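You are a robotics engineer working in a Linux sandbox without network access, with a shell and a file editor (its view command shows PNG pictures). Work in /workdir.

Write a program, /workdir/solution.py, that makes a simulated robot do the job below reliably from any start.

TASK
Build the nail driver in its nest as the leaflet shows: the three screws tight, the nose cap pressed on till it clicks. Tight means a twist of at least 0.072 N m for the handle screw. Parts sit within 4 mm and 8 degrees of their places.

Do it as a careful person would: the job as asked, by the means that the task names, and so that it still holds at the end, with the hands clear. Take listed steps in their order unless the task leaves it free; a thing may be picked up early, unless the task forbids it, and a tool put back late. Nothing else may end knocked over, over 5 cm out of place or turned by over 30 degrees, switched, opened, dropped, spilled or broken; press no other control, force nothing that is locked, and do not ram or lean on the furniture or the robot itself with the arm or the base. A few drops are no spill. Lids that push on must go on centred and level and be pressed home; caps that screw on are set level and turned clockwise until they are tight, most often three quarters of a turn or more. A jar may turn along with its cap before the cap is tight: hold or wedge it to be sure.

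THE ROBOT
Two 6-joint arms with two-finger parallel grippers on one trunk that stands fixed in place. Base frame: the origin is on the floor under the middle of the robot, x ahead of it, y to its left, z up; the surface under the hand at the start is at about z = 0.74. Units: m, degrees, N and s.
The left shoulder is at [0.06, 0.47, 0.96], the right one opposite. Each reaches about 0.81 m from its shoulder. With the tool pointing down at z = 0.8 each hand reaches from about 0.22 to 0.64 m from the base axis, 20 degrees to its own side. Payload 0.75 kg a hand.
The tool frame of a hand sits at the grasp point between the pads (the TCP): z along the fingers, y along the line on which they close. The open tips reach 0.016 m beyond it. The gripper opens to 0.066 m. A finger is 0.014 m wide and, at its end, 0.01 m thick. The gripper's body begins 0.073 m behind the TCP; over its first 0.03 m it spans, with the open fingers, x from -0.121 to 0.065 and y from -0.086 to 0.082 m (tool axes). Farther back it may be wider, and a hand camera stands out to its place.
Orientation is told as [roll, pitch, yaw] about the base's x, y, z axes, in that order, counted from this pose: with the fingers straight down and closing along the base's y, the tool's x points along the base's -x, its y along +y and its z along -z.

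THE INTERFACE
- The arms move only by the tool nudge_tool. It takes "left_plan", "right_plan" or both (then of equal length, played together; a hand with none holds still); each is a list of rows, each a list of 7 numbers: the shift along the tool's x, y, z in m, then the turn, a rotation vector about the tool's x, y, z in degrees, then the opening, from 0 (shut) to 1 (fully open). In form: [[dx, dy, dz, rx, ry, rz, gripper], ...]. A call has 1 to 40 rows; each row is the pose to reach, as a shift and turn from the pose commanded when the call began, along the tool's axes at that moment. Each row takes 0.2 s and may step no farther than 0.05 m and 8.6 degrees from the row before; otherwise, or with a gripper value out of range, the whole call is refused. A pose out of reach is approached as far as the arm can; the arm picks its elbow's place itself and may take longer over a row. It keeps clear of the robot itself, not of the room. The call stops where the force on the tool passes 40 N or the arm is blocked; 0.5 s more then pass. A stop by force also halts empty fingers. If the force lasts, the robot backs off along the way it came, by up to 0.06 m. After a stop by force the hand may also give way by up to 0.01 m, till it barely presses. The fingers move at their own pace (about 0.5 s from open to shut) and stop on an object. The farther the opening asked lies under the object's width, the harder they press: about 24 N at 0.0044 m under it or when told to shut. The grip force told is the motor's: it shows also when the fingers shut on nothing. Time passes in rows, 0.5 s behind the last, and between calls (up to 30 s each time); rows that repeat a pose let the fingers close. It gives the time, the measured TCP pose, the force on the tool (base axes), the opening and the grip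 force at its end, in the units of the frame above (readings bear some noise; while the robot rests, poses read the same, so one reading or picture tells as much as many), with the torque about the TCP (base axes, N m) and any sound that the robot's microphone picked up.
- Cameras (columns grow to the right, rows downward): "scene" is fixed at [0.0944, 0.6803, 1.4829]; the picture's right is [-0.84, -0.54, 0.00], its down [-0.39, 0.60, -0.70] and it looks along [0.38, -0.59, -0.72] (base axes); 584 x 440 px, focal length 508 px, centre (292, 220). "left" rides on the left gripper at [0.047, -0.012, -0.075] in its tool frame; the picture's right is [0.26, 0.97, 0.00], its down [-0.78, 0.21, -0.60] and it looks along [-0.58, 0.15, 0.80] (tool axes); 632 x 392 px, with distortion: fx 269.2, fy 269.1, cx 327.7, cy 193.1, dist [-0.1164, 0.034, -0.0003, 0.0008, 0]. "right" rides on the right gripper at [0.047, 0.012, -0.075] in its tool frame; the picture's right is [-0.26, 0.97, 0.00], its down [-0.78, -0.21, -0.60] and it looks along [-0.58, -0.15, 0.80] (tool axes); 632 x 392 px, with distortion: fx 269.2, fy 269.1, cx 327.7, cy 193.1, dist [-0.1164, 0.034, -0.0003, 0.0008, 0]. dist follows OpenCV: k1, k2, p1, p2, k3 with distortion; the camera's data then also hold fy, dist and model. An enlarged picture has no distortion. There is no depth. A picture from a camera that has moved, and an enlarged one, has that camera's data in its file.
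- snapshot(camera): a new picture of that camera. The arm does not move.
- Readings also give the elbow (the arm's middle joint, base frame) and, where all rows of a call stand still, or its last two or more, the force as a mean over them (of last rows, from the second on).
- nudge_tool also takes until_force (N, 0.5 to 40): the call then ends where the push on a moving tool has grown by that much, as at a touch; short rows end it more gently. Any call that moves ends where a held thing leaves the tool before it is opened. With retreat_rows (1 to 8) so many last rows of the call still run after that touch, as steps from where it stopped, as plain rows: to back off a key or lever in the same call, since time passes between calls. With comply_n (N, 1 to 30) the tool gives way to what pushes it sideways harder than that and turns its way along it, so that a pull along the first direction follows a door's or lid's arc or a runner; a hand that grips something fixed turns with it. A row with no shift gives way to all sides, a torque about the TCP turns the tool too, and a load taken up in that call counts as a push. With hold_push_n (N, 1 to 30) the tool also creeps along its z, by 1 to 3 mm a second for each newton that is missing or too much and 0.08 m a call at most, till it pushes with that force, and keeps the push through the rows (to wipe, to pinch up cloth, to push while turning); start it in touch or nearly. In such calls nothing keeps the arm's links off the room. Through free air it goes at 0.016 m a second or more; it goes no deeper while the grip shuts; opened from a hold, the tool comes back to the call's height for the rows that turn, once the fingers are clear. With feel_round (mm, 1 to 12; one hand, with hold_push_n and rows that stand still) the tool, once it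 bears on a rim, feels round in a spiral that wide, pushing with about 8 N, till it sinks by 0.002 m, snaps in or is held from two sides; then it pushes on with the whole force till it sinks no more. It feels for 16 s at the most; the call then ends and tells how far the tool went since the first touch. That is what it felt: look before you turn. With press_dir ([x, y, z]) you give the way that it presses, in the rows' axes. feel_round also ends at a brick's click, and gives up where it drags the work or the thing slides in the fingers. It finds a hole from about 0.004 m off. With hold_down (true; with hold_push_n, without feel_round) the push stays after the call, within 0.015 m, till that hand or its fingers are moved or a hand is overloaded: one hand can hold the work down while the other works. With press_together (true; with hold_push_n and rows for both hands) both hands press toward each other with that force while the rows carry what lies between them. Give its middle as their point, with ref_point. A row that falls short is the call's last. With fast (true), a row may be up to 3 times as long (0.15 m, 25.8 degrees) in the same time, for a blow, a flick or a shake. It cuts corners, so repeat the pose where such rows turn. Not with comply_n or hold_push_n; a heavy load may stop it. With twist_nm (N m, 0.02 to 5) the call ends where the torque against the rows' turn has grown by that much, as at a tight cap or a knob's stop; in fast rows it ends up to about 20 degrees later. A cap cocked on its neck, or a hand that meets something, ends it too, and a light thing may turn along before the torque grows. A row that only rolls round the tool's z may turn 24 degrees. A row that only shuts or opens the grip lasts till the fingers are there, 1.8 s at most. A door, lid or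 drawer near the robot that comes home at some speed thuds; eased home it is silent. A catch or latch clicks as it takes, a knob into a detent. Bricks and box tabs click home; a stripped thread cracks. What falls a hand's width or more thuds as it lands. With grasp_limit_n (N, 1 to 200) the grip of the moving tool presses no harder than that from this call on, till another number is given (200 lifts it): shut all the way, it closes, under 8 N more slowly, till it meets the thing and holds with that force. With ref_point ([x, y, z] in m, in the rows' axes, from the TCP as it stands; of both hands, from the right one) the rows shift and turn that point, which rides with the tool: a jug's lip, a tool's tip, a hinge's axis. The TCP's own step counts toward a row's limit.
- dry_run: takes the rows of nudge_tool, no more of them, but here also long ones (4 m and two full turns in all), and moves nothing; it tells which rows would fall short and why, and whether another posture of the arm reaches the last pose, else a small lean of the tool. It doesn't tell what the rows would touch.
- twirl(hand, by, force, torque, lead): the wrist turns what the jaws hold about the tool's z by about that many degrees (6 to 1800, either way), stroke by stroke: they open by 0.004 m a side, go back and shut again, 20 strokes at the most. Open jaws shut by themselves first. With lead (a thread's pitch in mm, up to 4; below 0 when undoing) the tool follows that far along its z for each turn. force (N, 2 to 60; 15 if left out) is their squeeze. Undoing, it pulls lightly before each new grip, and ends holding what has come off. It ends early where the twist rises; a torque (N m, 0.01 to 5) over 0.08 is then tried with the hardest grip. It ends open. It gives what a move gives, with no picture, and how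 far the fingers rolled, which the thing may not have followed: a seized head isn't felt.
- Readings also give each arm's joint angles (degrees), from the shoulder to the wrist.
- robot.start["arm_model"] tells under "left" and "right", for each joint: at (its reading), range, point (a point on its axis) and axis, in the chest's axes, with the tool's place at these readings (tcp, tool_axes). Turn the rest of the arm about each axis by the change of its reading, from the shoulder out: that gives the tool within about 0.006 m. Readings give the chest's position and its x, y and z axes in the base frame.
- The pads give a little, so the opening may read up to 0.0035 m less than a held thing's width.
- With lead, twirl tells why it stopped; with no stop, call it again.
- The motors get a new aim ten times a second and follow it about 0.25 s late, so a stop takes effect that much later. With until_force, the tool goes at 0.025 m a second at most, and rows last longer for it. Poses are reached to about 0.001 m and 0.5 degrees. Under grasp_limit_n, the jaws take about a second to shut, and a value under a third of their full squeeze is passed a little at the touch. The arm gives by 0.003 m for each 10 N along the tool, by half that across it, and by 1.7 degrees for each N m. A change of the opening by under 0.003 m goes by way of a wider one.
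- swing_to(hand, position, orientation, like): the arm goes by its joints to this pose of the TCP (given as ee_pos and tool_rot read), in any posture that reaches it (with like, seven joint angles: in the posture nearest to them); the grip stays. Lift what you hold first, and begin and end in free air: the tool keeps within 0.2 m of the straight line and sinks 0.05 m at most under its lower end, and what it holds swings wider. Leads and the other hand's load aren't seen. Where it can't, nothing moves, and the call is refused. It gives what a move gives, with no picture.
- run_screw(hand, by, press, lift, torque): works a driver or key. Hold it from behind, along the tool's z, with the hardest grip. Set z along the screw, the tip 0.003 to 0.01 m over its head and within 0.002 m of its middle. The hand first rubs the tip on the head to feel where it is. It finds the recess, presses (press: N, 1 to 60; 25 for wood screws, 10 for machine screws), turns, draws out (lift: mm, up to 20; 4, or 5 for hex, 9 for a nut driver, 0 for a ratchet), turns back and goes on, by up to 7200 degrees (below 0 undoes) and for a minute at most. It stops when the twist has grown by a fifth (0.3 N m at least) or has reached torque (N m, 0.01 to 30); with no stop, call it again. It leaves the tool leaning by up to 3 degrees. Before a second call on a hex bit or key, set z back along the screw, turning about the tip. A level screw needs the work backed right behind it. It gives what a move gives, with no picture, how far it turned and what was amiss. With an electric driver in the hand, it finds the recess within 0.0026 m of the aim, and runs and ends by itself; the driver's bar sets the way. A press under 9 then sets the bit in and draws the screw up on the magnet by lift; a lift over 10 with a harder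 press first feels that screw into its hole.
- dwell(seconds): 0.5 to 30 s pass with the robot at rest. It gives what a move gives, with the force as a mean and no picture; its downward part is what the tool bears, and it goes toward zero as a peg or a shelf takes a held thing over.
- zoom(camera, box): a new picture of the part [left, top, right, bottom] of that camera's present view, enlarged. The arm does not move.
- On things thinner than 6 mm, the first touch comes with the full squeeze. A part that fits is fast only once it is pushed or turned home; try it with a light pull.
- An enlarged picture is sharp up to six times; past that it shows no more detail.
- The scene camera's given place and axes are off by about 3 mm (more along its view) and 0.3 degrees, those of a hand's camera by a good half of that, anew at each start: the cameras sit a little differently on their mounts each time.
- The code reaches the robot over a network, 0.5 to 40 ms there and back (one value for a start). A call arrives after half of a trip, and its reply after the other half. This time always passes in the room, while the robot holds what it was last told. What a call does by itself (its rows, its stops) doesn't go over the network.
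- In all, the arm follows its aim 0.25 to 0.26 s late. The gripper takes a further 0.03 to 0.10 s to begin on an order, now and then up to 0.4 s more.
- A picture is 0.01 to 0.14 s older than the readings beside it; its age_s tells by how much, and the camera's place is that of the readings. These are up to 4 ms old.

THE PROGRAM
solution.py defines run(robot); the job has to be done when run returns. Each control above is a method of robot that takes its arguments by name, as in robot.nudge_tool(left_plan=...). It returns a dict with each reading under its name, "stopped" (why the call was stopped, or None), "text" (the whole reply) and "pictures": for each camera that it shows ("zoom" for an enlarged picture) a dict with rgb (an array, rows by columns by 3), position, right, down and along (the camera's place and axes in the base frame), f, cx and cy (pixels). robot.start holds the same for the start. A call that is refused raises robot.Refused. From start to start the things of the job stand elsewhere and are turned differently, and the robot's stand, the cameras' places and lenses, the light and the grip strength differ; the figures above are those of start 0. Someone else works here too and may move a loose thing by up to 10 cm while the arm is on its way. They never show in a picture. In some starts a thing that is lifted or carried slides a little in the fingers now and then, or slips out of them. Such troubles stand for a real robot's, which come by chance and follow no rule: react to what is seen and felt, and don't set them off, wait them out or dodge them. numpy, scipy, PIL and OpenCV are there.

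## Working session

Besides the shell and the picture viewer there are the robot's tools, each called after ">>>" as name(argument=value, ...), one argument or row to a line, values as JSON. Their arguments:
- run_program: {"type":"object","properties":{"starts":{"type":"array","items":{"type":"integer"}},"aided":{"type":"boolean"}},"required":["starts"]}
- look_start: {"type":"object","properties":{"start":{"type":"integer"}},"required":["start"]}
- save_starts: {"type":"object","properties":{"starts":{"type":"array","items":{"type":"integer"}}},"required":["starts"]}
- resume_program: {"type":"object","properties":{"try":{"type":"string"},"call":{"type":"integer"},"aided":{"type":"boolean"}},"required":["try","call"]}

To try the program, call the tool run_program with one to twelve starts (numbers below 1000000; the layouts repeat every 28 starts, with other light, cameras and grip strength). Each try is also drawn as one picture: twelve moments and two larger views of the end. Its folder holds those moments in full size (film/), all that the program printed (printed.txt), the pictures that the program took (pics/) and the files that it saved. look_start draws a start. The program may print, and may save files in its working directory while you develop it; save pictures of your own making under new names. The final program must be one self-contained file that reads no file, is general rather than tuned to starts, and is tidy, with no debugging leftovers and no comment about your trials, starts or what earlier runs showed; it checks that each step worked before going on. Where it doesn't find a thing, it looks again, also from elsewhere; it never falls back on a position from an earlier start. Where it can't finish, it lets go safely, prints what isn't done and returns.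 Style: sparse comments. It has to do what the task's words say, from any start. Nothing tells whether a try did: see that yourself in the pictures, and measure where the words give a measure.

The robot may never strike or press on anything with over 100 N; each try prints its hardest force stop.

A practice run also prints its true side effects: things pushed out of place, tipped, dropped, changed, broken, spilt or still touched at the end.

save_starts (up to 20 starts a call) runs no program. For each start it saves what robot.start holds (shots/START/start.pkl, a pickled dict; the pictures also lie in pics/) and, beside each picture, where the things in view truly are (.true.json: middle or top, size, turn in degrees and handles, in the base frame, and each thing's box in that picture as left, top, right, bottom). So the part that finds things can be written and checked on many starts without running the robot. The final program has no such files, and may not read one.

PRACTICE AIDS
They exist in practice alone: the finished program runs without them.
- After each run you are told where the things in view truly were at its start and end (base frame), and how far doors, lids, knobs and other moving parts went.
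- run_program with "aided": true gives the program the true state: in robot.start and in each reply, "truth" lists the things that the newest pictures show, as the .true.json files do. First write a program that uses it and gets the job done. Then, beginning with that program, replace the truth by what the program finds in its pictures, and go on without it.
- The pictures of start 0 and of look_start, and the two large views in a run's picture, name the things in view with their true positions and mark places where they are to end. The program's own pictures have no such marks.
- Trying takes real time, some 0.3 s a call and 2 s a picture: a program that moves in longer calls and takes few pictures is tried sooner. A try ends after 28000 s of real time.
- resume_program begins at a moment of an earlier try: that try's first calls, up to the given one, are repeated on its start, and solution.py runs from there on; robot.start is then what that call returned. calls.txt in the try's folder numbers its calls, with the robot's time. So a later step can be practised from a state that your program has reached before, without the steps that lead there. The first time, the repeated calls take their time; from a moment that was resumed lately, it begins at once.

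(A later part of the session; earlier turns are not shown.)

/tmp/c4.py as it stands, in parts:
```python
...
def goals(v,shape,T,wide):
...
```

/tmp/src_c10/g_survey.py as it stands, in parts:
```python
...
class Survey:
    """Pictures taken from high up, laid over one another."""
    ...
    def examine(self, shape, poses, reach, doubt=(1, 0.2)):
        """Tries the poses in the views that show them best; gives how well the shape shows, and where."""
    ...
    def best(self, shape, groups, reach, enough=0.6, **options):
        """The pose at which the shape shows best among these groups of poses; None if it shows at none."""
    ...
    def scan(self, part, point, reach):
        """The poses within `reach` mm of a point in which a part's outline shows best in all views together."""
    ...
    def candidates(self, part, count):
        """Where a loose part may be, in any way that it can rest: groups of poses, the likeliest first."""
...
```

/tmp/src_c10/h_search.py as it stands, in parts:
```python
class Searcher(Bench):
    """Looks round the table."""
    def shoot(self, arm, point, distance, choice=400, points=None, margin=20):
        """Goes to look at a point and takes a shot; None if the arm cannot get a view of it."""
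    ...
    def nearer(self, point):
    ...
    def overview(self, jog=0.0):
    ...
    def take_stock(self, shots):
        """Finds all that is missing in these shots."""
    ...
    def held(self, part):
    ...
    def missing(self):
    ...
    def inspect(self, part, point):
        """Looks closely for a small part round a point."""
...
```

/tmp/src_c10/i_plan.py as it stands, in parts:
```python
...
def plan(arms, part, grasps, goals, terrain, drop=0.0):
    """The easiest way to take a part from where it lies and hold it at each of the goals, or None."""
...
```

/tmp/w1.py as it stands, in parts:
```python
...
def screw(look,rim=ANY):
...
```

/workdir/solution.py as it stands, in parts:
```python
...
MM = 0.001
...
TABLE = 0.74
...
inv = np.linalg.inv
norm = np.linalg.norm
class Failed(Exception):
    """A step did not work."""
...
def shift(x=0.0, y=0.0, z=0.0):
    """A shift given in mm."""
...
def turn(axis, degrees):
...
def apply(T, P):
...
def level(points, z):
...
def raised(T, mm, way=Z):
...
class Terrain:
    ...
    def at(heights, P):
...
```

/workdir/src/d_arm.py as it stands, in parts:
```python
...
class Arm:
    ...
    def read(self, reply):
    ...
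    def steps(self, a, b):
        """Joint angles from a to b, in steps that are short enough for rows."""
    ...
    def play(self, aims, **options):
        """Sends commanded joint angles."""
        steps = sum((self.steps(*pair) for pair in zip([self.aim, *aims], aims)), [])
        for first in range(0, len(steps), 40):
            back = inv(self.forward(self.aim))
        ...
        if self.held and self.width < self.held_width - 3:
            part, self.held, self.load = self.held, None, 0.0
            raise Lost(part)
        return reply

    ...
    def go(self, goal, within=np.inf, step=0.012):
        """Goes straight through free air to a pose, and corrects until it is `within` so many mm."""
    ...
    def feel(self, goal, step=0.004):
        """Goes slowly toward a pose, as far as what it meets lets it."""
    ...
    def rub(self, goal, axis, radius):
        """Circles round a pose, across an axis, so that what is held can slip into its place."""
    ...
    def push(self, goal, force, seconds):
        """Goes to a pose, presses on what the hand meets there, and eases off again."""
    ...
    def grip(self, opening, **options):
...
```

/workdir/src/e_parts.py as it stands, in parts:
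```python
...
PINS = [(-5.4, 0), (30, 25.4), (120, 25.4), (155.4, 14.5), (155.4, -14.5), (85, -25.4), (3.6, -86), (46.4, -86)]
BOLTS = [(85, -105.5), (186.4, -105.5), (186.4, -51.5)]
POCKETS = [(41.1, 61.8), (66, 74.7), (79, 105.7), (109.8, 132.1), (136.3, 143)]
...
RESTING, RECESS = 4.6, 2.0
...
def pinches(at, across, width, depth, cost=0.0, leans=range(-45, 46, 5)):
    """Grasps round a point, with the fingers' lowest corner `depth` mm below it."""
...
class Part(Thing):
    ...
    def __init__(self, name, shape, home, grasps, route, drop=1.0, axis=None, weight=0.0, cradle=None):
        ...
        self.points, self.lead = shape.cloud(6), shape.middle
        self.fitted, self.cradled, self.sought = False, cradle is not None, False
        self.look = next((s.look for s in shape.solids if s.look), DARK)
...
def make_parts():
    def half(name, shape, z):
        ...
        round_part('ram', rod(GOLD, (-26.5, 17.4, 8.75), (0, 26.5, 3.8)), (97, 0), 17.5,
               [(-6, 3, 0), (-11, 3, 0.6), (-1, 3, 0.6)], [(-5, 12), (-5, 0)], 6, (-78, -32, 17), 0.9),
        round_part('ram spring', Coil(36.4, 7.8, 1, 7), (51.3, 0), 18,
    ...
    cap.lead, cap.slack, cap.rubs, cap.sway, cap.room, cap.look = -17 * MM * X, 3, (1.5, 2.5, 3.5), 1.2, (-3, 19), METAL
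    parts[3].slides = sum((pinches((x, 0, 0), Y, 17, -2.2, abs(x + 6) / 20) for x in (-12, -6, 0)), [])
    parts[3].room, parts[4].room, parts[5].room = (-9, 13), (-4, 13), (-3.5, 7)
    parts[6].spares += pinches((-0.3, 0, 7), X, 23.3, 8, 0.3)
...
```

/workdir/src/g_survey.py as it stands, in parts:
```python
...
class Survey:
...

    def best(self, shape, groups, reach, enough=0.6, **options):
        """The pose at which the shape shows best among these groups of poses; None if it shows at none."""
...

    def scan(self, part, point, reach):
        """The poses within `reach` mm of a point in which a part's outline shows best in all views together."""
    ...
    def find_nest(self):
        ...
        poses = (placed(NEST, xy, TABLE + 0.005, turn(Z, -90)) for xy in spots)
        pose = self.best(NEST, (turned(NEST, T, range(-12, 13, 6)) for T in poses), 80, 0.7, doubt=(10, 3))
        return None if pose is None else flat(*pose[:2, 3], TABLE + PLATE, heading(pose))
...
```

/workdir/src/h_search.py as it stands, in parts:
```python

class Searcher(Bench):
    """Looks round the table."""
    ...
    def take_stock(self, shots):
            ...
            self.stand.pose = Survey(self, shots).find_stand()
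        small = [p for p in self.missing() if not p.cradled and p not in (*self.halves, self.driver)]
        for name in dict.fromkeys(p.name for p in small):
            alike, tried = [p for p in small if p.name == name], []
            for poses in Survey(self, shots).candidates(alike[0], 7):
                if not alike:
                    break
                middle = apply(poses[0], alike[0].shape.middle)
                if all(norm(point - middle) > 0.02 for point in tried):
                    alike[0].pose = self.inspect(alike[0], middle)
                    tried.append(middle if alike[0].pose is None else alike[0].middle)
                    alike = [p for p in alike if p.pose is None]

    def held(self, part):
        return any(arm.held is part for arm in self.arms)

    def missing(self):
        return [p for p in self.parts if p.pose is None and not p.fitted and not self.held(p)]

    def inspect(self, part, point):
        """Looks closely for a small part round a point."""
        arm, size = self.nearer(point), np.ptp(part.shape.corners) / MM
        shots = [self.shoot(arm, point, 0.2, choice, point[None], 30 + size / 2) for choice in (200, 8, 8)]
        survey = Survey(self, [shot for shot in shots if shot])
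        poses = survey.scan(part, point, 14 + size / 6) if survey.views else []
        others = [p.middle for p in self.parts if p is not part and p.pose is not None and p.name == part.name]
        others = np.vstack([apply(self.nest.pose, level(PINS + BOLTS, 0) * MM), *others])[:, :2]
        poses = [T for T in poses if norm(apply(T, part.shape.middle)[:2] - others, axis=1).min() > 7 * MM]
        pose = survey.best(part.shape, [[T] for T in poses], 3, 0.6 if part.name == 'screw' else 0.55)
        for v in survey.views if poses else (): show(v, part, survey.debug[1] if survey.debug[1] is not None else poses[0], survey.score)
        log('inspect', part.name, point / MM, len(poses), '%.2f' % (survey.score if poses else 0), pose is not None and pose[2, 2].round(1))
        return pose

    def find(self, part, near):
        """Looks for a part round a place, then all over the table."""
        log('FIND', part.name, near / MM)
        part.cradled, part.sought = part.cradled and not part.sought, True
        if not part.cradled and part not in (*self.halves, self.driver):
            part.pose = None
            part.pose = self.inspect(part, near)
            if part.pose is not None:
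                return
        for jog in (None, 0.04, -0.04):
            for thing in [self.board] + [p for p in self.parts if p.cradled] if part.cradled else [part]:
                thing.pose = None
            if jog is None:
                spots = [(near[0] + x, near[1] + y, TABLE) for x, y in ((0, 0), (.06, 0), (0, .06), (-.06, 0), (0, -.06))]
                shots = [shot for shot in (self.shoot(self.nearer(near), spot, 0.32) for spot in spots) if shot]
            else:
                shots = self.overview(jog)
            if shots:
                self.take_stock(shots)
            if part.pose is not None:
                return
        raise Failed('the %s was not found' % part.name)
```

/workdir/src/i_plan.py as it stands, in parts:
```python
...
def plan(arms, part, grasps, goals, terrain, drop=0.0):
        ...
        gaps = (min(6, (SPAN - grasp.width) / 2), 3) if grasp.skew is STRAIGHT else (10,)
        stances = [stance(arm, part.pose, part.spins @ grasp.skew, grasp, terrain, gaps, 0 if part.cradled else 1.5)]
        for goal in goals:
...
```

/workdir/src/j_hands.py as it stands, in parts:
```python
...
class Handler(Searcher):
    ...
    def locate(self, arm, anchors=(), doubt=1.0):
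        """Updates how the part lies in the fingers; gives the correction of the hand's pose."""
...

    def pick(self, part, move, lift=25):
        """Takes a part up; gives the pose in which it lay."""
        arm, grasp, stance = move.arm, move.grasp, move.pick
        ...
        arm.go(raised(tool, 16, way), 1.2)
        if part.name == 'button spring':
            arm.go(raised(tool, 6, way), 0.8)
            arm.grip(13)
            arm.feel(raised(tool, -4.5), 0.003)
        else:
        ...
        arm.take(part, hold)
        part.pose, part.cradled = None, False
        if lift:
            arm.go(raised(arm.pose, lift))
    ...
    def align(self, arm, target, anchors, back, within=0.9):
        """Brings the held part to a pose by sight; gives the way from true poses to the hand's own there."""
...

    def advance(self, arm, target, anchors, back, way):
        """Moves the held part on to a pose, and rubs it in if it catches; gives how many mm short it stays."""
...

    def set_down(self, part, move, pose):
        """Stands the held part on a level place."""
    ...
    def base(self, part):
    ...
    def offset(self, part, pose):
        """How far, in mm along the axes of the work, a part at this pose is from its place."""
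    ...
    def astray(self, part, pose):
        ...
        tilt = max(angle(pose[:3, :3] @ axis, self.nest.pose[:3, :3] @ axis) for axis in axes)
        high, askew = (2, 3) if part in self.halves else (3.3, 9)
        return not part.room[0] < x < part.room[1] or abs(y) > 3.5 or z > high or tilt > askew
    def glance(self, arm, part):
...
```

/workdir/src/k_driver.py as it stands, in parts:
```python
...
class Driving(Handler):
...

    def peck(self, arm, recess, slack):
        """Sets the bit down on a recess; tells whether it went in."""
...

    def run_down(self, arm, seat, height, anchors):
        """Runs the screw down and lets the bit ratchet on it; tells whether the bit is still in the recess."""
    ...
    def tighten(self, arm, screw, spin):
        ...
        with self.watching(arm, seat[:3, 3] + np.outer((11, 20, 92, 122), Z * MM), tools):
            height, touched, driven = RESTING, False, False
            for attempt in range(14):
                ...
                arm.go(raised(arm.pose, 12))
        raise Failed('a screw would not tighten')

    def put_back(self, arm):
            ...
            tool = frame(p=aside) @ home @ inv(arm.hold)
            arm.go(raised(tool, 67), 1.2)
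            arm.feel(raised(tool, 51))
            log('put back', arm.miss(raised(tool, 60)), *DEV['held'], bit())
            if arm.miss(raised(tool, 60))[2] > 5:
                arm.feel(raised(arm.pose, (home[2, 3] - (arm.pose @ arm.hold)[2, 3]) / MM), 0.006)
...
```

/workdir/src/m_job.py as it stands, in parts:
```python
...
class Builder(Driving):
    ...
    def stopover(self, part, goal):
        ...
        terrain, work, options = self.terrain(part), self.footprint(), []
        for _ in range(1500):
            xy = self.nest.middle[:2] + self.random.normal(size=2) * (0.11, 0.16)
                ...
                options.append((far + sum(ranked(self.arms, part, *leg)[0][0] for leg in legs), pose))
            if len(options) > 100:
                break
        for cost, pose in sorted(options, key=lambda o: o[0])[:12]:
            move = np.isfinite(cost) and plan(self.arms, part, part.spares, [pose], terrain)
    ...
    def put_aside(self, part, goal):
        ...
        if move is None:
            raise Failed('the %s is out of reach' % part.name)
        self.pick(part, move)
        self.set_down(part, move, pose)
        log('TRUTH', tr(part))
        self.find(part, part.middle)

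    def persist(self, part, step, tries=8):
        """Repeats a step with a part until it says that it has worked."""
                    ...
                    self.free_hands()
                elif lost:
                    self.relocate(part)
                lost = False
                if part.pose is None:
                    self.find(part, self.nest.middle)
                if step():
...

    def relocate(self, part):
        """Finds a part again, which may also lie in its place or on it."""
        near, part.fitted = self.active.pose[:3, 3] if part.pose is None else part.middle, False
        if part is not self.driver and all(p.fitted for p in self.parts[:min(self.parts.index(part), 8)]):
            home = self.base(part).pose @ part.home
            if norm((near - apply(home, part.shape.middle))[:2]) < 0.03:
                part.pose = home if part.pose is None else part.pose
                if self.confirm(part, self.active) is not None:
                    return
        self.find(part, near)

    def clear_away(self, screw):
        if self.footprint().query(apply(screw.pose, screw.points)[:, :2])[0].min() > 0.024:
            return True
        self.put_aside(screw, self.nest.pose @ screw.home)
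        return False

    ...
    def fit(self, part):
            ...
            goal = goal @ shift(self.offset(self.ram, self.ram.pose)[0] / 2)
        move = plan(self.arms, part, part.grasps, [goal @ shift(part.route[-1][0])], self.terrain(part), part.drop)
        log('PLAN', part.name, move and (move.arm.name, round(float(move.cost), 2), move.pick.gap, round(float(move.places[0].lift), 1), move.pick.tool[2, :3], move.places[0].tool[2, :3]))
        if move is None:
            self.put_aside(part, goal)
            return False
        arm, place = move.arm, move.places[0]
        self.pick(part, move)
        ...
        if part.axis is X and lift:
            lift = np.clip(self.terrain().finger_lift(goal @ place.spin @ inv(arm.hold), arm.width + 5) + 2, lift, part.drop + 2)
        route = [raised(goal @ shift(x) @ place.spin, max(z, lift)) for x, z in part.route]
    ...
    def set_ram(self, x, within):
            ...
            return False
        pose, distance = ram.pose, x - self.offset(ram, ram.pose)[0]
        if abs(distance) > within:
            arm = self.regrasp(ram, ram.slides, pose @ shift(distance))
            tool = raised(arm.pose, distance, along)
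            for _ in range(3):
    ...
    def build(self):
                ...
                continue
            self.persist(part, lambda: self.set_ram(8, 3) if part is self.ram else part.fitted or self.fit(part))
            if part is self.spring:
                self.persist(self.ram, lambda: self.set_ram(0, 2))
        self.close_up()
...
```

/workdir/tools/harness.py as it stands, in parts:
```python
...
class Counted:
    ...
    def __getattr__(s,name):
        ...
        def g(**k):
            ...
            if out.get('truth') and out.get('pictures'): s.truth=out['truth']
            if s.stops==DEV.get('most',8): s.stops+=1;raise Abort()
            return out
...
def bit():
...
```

```bash
cd /workdir; cat > /tmp/e3.py <<'E'
exec(open('/workdir/tools/ed.py').read())
# parts
sub('e_parts.py',"    parts[3].slides = sum((pinches((x, 0, 0), Y, 17, -2.2, abs(x + 6) / 20) for x in (-12, -6, 0)), [])\n","""    for part in parts[2], parts[4], parts[5]:
        part.plays = np.concatenate([part.spins, turn(Z, 180) @ part.spins])
    for part, length in (parts[2], 14), (parts[3], 53), (cap, 34):
        part.spares += pinches((0, 0, 0), X, length, 3, 1, [0])
    parts[2].rests += [(turn(Y, 90), [0])]
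    cap.rests += [(turn(Y, a), [0]) for a in (90, -90)]
    parts[7].route = [(0, 16), (0, 7), (0, 0)]
""")
sub('e_parts.py',"[(-5, 12), (-5, 0)]","[(-3.5, 12), (-3.5, 0)]")
sub('j_hands.py',"        high, askew = (2, 3)","        tilt = min(tilt, 180 - tilt) if len(part.plays) > len(part.spins) else tilt\n        high, askew = (2, 3)")
sub('i_plan.py',"0 if part.cradled else 1.5)","0 if part.cradled else 2.5)")
# pick
sub('j_hands.py',"""    def pick(self, part, move, lift=25):
        \"\"\"Takes a part up; gives the pose in which it lay.\"\"\"""","""    def pick(self, part, move, lift=25):
        \"\"\"Takes hold of a part and lifts it; gives the pose in which it lay.\"\"\"""")
sub('j_hands.py',"""        if part.name == 'button spring':
            arm.go(raised(tool, 6, way), 0.8)
            arm.grip(13)
""","""        if part.name == 'button spring' or (part is self.ram and not lift):
            arm.go(raised(tool, 3.5, way), 0.8)
            arm.grip(grasp.width + 4.5)
""")
sub('j_hands.py',"        part.pose, part.cradled = None, False\n","        part.pose, part.cradled = None, False\n")
between('j_hands.py','    def advance(self','    def set_down(','''    def advance(self, arm, target, anchors, back, way, slack):
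        """Moves the held part on to a pose, and eases it in if it catches; gives how many mm short it stays."""
        part = arm.held
        arm.feel(back @ target @ inv(arm.hold))
        for radius in (*part.rubs, None):
            back = inv(self.locate(arm, anchors, 0.7))
            short = (apply(arm.pose @ arm.hold, part.shape.corners) - apply(back @ target, part.shape.corners)) @ way / MM
            log('step', radius, arm.miss(back @ target @ inv(arm.hold)) @ self.nest.pose[:3, :3], 'high %.1f %.1f' % (short.min(), short.max()), *DEV['held'], off(part))
            if short.max() < slack or radius is None:
                return short, back
            tool = raised(back @ target, -3, way) @ inv(arm.hold)
            if short.max() < 3.7 and part in self.halves:
                arm.push(tool, -2 * radius * way, 0.6)
            else:
                arm.rub(tool, way, radius)

    def insert(self, arm, route, anchors, way):
        """Takes the held part along a route, starting over where it stays caught; tells whether it got to the end."""
        part, back = arm.held, inv(self.locate(arm, anchors))
        log('over', self.watcher and self.watcher.name, *DEV['held'])
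        for _ in range(6):
            back = self.align(arm, route[0], anchors, back, 1.6 if 'ram' in part.name else 0.9)
            for target in route[1:]:
                slack = part.slack if target is route[-1] else max(part.slack, 3)
                short, back = self.advance(arm, target, anchors, back, way, slack)
                if short.max() > slack:
                    arm.go(raised(arm.pose, (route[0] - target)[:3, 3] @ way / MM - short.min(), way))
                    break
            else:
                return True
        return False

''')
# where a part was lost
sub('d_arm.py',"""        steps = sum((self.steps(*pair) for pair in zip([self.aim, *aims], aims)), [])
""","""        start, steps = self.pose, sum((self.steps(*pair) for pair in zip([self.aim, *aims], aims)), [])
""")
sub('d_arm.py',"""            part, self.held, self.load = self.held, None, 0.0
""","""            part, self.held, self.load = self.held, None, 0.0
            part.trail = np.array([apply(T @ self.hold, part.shape.middle) for T in (start, self.pose)])
""")
sub('e_parts.py',"self.fitted, self.cradled, self.sought = False, cradle is not None, False","self.fitted, self.cradled, self.sought, self.trail = False, cradle is not None, False, None")
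between('m_job.py','    def relocate(self','    def clear_away(','''    def relocate(self, part):
        """Finds a part again, which may also lie in its place or on it."""
        trail, part.fitted = part.trail if part.pose is None else part.middle[None], False
        if part is not self.driver and all(p.fitted for p in self.parts[:min(self.parts.index(part), 8)]):
            home = self.base(part).pose @ part.home
            if norm((trail - apply(home, part.shape.middle))[:, :2], axis=1).min() < 0.035:
                part.pose = home if part.pose is None else part.pose
                if self.confirm(part, self.active) is not None:
                    return
        self.find(part, trail)

''')
sub('m_job.py',"self.find(part, part.middle)","self.find(part, part.middle[None])",9)
sub('m_job.py',"self.find(part, self.nest.middle)","self.find(part, self.nest.middle[None])")
sub('m_job.py',"""                elif lost:
""","""                elif lost and (part.pose is not None or part.trail is not None):
""")
between('h_search.py',"        small = [p for p in self.missing()","    def held(self",'''        small = [p for p in self.missing() if not p.cradled and p not in (*self.halves, self.driver)]
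        for name in dict.fromkeys(p.name for p in small):
            alike, tried, doubtful = [p for p in small if p.name == name], [], [(0.5, None)]
            for poses in Survey(self, shots).candidates(alike[0], 7)[:10]:
                middle = apply(poses[0], alike[0].shape.middle)
                if alike and all(norm(point - middle) > 0.02 for point in tried):
                    score, pose = self.inspect(alike[0], middle)
                    tried.append(middle if score < 0.5 else apply(pose, alike[0].shape.middle))
                    if score > SURE:
                        alike.pop(0).pose = pose
                    elif name != 'screw':
                        doubtful.append((score, pose))
            if alike:
                alike[0].pose = max(doubtful, key=lambda found: found[0])[1]

''')
between('h_search.py',"    def inspect(self",None,'''    def inspect(self, part, point):
        """Looks closely for a small part round a point; gives how well it shows, and where."""
        arm, size, terrain = self.nearer(point), np.ptp(part.shape.corners) / MM, self.terrain(part)
        shots = [self.shoot(arm, point, 0.2, choice, point[None], 30 + size / 2) for choice in (200, 8, 8)]
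        survey = Survey(self, [shot for shot in shots if shot])
        poses = survey.scan(part, point, 14 + size / 6) if survey.views else []
        others = [p.middle for p in self.parts if p is not part and p.pose is not None and p.name == part.name]
        others = np.vstack([apply(self.nest.pose, level(PINS + BOLTS, 0) * MM), *others])[:, :2]
        poses = [T for T in poses if norm(apply(T, part.shape.middle)[:2] - others, axis=1).min() > 7 * MM
                 and np.mean(terrain.at(terrain.exact, apply(T, part.points)) > apply(T, part.points)[:, 2] + 2 * MM) < 0.03]
        found = survey.best(part.shape, [[T] for T in poses], 3)
        if part.cradle is not None and self.board.pose is not None and survey.views:
            cradle = self.board.pose @ part.cradle
            if norm((apply(cradle, part.shape.middle) - point)[:2]) < 0.02 + size / 3 * MM:
                score, pose = survey.examine(part.shape, [cradle], 8)
                found = max(found, (score + 0.12, pose), key=lambda fit: fit[0])
        for v in survey.views if found[1] is not None else (): show(v, part, found[1], found[0])
        log('inspect', part.name, point / MM, len(poses), '%.2f' % found[0], found[1] is not None and (apply(found[1], part.shape.middle) / MM, found[1][2, :3].round(1)))
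        return found

    def find(self, part, trail):
        """Looks for a part round the places where it last was, then all over the table."""
        log('FIND', part.name, (trail / MM).ravel())
        part.cradled, part.sought = part.cradled and not part.sought, True
        if not part.cradled and part not in (*self.halves, self.driver):
            part.pose = None
            score, pose = self.inspect(part, np.r_[trail[0, :2], TABLE + 0.015])
            if score > SURE:
                part.pose = pose
                return
        near = trail.mean(axis=0)
        for jog in (None, 0.04, -0.04):
            for thing in [self.board] + [p for p in self.parts if p.cradled] if part.cradled else [part]:
                thing.pose = None
            if jog is None:
                spots = [(near[0] + x, near[1] + y, TABLE) for x, y in ((0, 0), (.07, 0), (0, .08), (-.07, 0), (0, -.08))]
                shots = [shot for shot in (self.shoot(self.nearer(near), spot, 0.34) for spot in spots) if shot]
            else:
                shots = self.overview(jog)
            if shots:
                self.take_stock(shots)
            if part.pose is not None:
                return
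        raise Failed('the %s was not found' % part.name)
''')
sub('h_search.py','class Searcher(Bench):','SURE = 0.6\n\n\nclass Searcher(Bench):')
between('g_survey.py','    def best(self','    def scan(self','''    def best(self, shape, groups, reach, **options):
        """How well the shape shows at best among these groups of poses, and where."""
        found = 0, None
        for poses in groups:
            found = max(found, self.examine(shape, poses, reach, **options), key=lambda f: f[0])
            if found[0] > 0.8:
                break
        return found

    def pose_of(self, shape, groups, reach, enough=0.6, **options):
        score, pose = self.best(shape, groups, reach, **options)
        log('pose_of', '%.2f' % score)
        return pose if score > enough else None

''')
s=open('/workdir/src/g_survey.py').read();i=s.index('    def scan(self');s=s[:i]+s[i:].replace('self.best(','self.pose_of(');open('/workdir/src/g_survey.py','w').write(s)
# stopovers
between('m_job.py',"        for cost, pose in sorted(options, key","    def persist(self",'''        start, found = part.pose, (None, None)
        for cost, pose in sorted(options, key=lambda o: o[0])[:25]:
            move = np.isfinite(cost) and plan(self.arms, part, part.spares, [pose], terrain)
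            if move:
                part.pose = pose
                onward = plan(self.arms, part, part.grasps, [goal], terrain if part.name != 'screw' else self.terrain(part, *self.halves), part.drop + 40 * (part.name == 'screw'))
                part.pose = start
                log('stopover', '%.1f' % cost, '%.1f' % move.cost, onward and '%.1f' % onward.cost)
                if onward:
                    return pose, move
                found = found if found[1] else (pose, move)
        return found

    def put_aside(self, part, goal):
        """Moves a part to a place from which it is easier to take to a goal; tells whether there is one."""
        pose, move = self.stopover(part, goal)
        log('ASIDE', part.name, '0', move and (move.arm.name, apply(inv(self.nest.pose) @ pose, part.shape.middle) / MM))
        if move:
            self.pick(part, move)
            self.set_down(part, move, pose)
            log('TRUTH', tr(part))
            self.find(part, part.middle[None])
        return bool(move)

''')
sub('m_job.py',"terrain if part.name != 'screw' else self.terrain(part, *self.halves), part.drop + 40 * (part.name == 'screw'))","terrain, part.drop)")
sub('m_job.py',"for _ in range(1500):","for _ in range(3000):")
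sub('m_job.py',"if len(options) > 100:","if len(options) > (100 if part.name == 'screw' else 250):")
sub('m_job.py',"""        self.put_aside(screw, self.nest.pose @ screw.home)
        return False""","""        if not self.put_aside(screw, self.nest.pose @ screw.home):
            raise Failed('a screw is in the way and out of reach')
        return False""")
sub('m_job.py',"""        move = plan(self.arms, part, part.grasps, [goal @ shift(part.route[-1][0])], self.terrain(part), part.drop)
""","""        goals, terrain = [goal @ shift(part.route[-1][0])], self.terrain(part)
        move = plan(self.arms, part, part.grasps, goals, terrain, part.drop)
        if move is None and self.put_aside(part, goals[0]):
            return False
        move = move or plan(self.arms, part, part.grasps, goals, terrain, 2 * part.drop)
""")
sub('m_job.py',"""            self.put_aside(part, goal)
            return False
        arm, place""","""            raise Failed('the %s is out of reach' % part.name)
        arm, place""")
sub('m_job.py',"+ 2, lift, part.drop + 2)","+ 2, lift, lift + 3)")
between('m_job.py',"        pose, distance = ram.pose, x -","            tool = raised(arm.pose, distance, along)",'''        pose, at = ram.pose, self.offset(ram, ram.pose)[0]
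        if abs(x - at) > within:
            distance = np.clip(x - at, -10.5, 10.5)
            spot = np.mean(POCKETS[2]) - ram.home[0, 3] / MM - at - distance / 2
            arm = self.regrasp(ram, pinches((spot, 0, 0), Y, 17.5, -1.5, leans=range(-30, 31, 5)), pose @ shift(distance))
''')
sub('m_job.py',"self.set_ram(8, 3)","self.set_ram(6.5, 2.4)")
sub('m_job.py',"self.set_ram(0, 2)","self.set_ram(-1, 1.9)")
# driver
between('k_driver.py',"    def peck(self","    def run_down(",'''    def peck(self, arm, recess, lead):
        """Sets the bit down toward a recess, aiming `lead` mm beside it; gives how many mm it ends from it."""
        tool = recess @ inv(arm.hold)
        arm.feel(shift(*lead, -2.5) @ tool, 0.003)
        log('peck', arm.miss(tool), lead, bit())
        return arm.miss(tool)

''')
between('k_driver.py',"            height, touched, driven =","        raise Failed('a screw would not",'''            height, lead, drives = RESTING, np.zeros(2), 0
            for attempt in range(14):
                slack = min(0.15 * attempt, 1)
                recess = shift(*self.random.normal(size=2) * slack) @ raised(seat, height + RECESS)
                back = self.align(arm, raised(recess, 6.5), anchors, inv(self.locate(arm, anchors)), 1.1)
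                log('aim', self.watcher and self.watcher.name, apply(inv(back) @ arm.pose @ arm.hold, np.zeros(3)) / MM - seat[:3, 3] / MM, bit())
                miss = self.peck(arm, back @ recess, lead)
                lead = np.clip(lead + 0.6 * miss[:2], -2.5, 2.5)
                engaged = norm(miss[:2]) < 2.2 + slack and -2 - slack < miss[2] < 2.8 + slack
                driven = engaged and self.run_down(arm, seat, height, anchors)
                arm.go(raised(arm.pose, 12))
                if engaged or attempt > 2:
                    seen = self.rise(self.glance(self.watcher or arm, screw), screw)
                    height = (0 if driven else height) if seen is None else np.clip(seen, 0, RESTING + attempt / 2)
                    screw.pose, drives = raised(half.pose @ screw.home, height), drives + driven
                    if driven and (height < 1.5 or drives > 1 + bool(self.watcher)):
                        screw.tight = True
                        return
''')
sub('k_driver.py',"""            arm.go(raised(tool, 67), 1.2)
            arm.feel(raised(tool, 51))""","""            arm.go(raised(tool, 68), 1.2)
            arm.feel(raised(tool, 54))""")
sub('k_driver.py',"if arm.miss(raised(tool, 60))[2] > 5:","if arm.miss(raised(tool, 60))[2] > 2.5:")
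E
python3 /tmp/e3.py; sed -i "s/if s.stops==DEV.get('most',8): s.stops+=1;raise Abort()/if s.stops==DEV.get('most',8) or s.n==1050: s.stops+=1;raise Abort()/" tools/harness.py; tools/build.sh tools/harness.py tools/main_dev.py; python3 tools/lint.py solution.py; grep -n "self.score\|self.debug\|survey.score\|pose_of\|merits" src/*.py | cut -c1-170; sed -n '135,146p' src/g_survey.py; grep -h "put back" runs/039_start1{47,53}/log.txt runs/038_start1{20,26,34,36}/log.txt | cut -c1-50
```

```text
undefined set()
self attrs set()
unused {'_', '__getattr__', 'run', 'last', 'restore'}
src/g_survey.py:75:        self.merits = merit[peaks][order]
src/g_survey.py:113:    def pose_of(self, shape, groups, reach, enough=0.6, **options):
src/g_survey.py:115:        log('pose_of', '%.2f' % score)
src/g_survey.py:145:        self.merits = [f[0] for f in found]
src/g_survey.py:155:        pose = self.pose_of(NEST, (turned(NEST, T, range(-12, 13, 6)) for T in poses), 80, 0.7, doubt=(10, 3))
src/g_survey.py:167:        return self.pose_of(LEAFLET, groups, 90, 0.5)
src/g_survey.py:173:        return self.pose_of(shape, ([flat(*xy, TABLE + 0.006, a * DEG) for a in range(0, 360, 8)] for xy in spots), 25, 0.5)
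src/g_survey.py:182:        return self.pose_of(shape, ([flat(*xy, TABLE, a * DEG) @ back for a in range(0, 360, 8)] for xy in spots), 20, 0.45)
src/g_survey.py:186:        return self.pose_of(STAND, (turned(STAND, placed(STAND, xy, TABLE), range(0, 360, 8)) for xy in spots), 60, 0.6)
src/g_survey.py:195:            for xy, merit in zip(self.spots(images, heights, 0.8 * np.sqrt(np.prod(sides)), count), self.merits):
src/g_survey.py:200:        self.merits = [g[0] for g in groups]
src/g_survey.py:204:        return self.pose_of(part.shape, self.candidates(part, 5), 8 + 0.25 * np.ptp(part.shape.corners) / MM, 0.6)
                    P, _, normals, looks = view.edges(part.shape, inv(view.pose) @ pose, 9)
                    if len(P):
                        uv = np.float32(view.project(apply(pose, P)[:, None] + shifts.reshape(-1, 3)))
                        fall = sum(cv2.remap(s, uv, None, cv2.INTER_LINEAR) * n[:, None, None] for s, n in zip(slope, normals.T))
                        fall = np.moveaxis(fall.reshape(-1, *shifts.shape), -1, 1)
                        score, points = score + cv2.dilate(agreement(fall, looks).sum(axis=0), np.ones((2, 2))), points + len(P)
                score = score / points * (abs(cv2.erode(floors, np.ones((5, 5))) - ground) < MM)
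                tried.append((score.max(), frame(p=shifts.reshape(-1, 3)[score.argmax()]) @ pose))
            found += sorted(tried, key=lambda f: -f[0])[:3]
        found.sort(key=lambda f: -f[0])
        self.merits = [f[0] for f in found]
        return [pose for merit, pose in found if merit > 0.6 * found[0][0]]
798 3093s put back [-0.86  0.81  6.94] [0.9] [ 0.1
800 3097s put back [-1.59  1.09 -2.15] B-
870 2987s put back [-0.38 -0.46  8.25] [0.92] [ 0.
872 2993s put back [-1.16 -0.56 -1.4 ] B[ -24. -35
400 2025s put back [-0.15 -0.58  9.86] [0.9] [ 0.0
402 2030s put back [-1.69 -1.11 -1.82] B[  60. -32
331 1750s put back [-0.09 -0.38  9.1 ] [0.92] [ 0.
333 1757s put back [-0.45 -0.74 -1.03] B[  90. -32
340 1767s put back [-0.36 -0.49  7.71] [0.88] [ 0.
342 1774s put back [-1.16 -0.   -2.27] B[ 136. -13
337 1777s put back [-0.41 -0.7   7.67] [0.89] [-0.
339 1784s put back [-0.45 -1.01 -1.09] B[131.  -4.
```

```bash
cd /workdir; ls; wc -l src/*.py tools/*.py solution.py
```

```text
__pycache__
pics
runs
shots
solution.py
src
start0
tools
    89 src/a_geom.py
   165 src/b_shape.py
   155 src/c_view.py
   252 src/d_arm.py
   170 src/e_parts.py
   306 src/f_bench.py
   204 src/g_survey.py
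   143 src/h_search.py
    60 src/i_plan.py
   259 src/j_hands.py
    82 src/k_driver.py
    25 src/kin0.py
   280 src/m_job.py
    54 tools/dev.py
     4 tools/ed.py
    13 tools/feas.py
    75 tools/harness.py
     8 tools/keys.py
    21 tools/kin.py
    32 tools/lay.py
    14 tools/lint.py
    17 tools/main_dev.py
    14 tools/mont.py
    29 tools/sdev.py
    30 tools/sum.py
    11 tools/vdev.py
    36 tools/viz.py
  2257 solution.py
  4805 total
```

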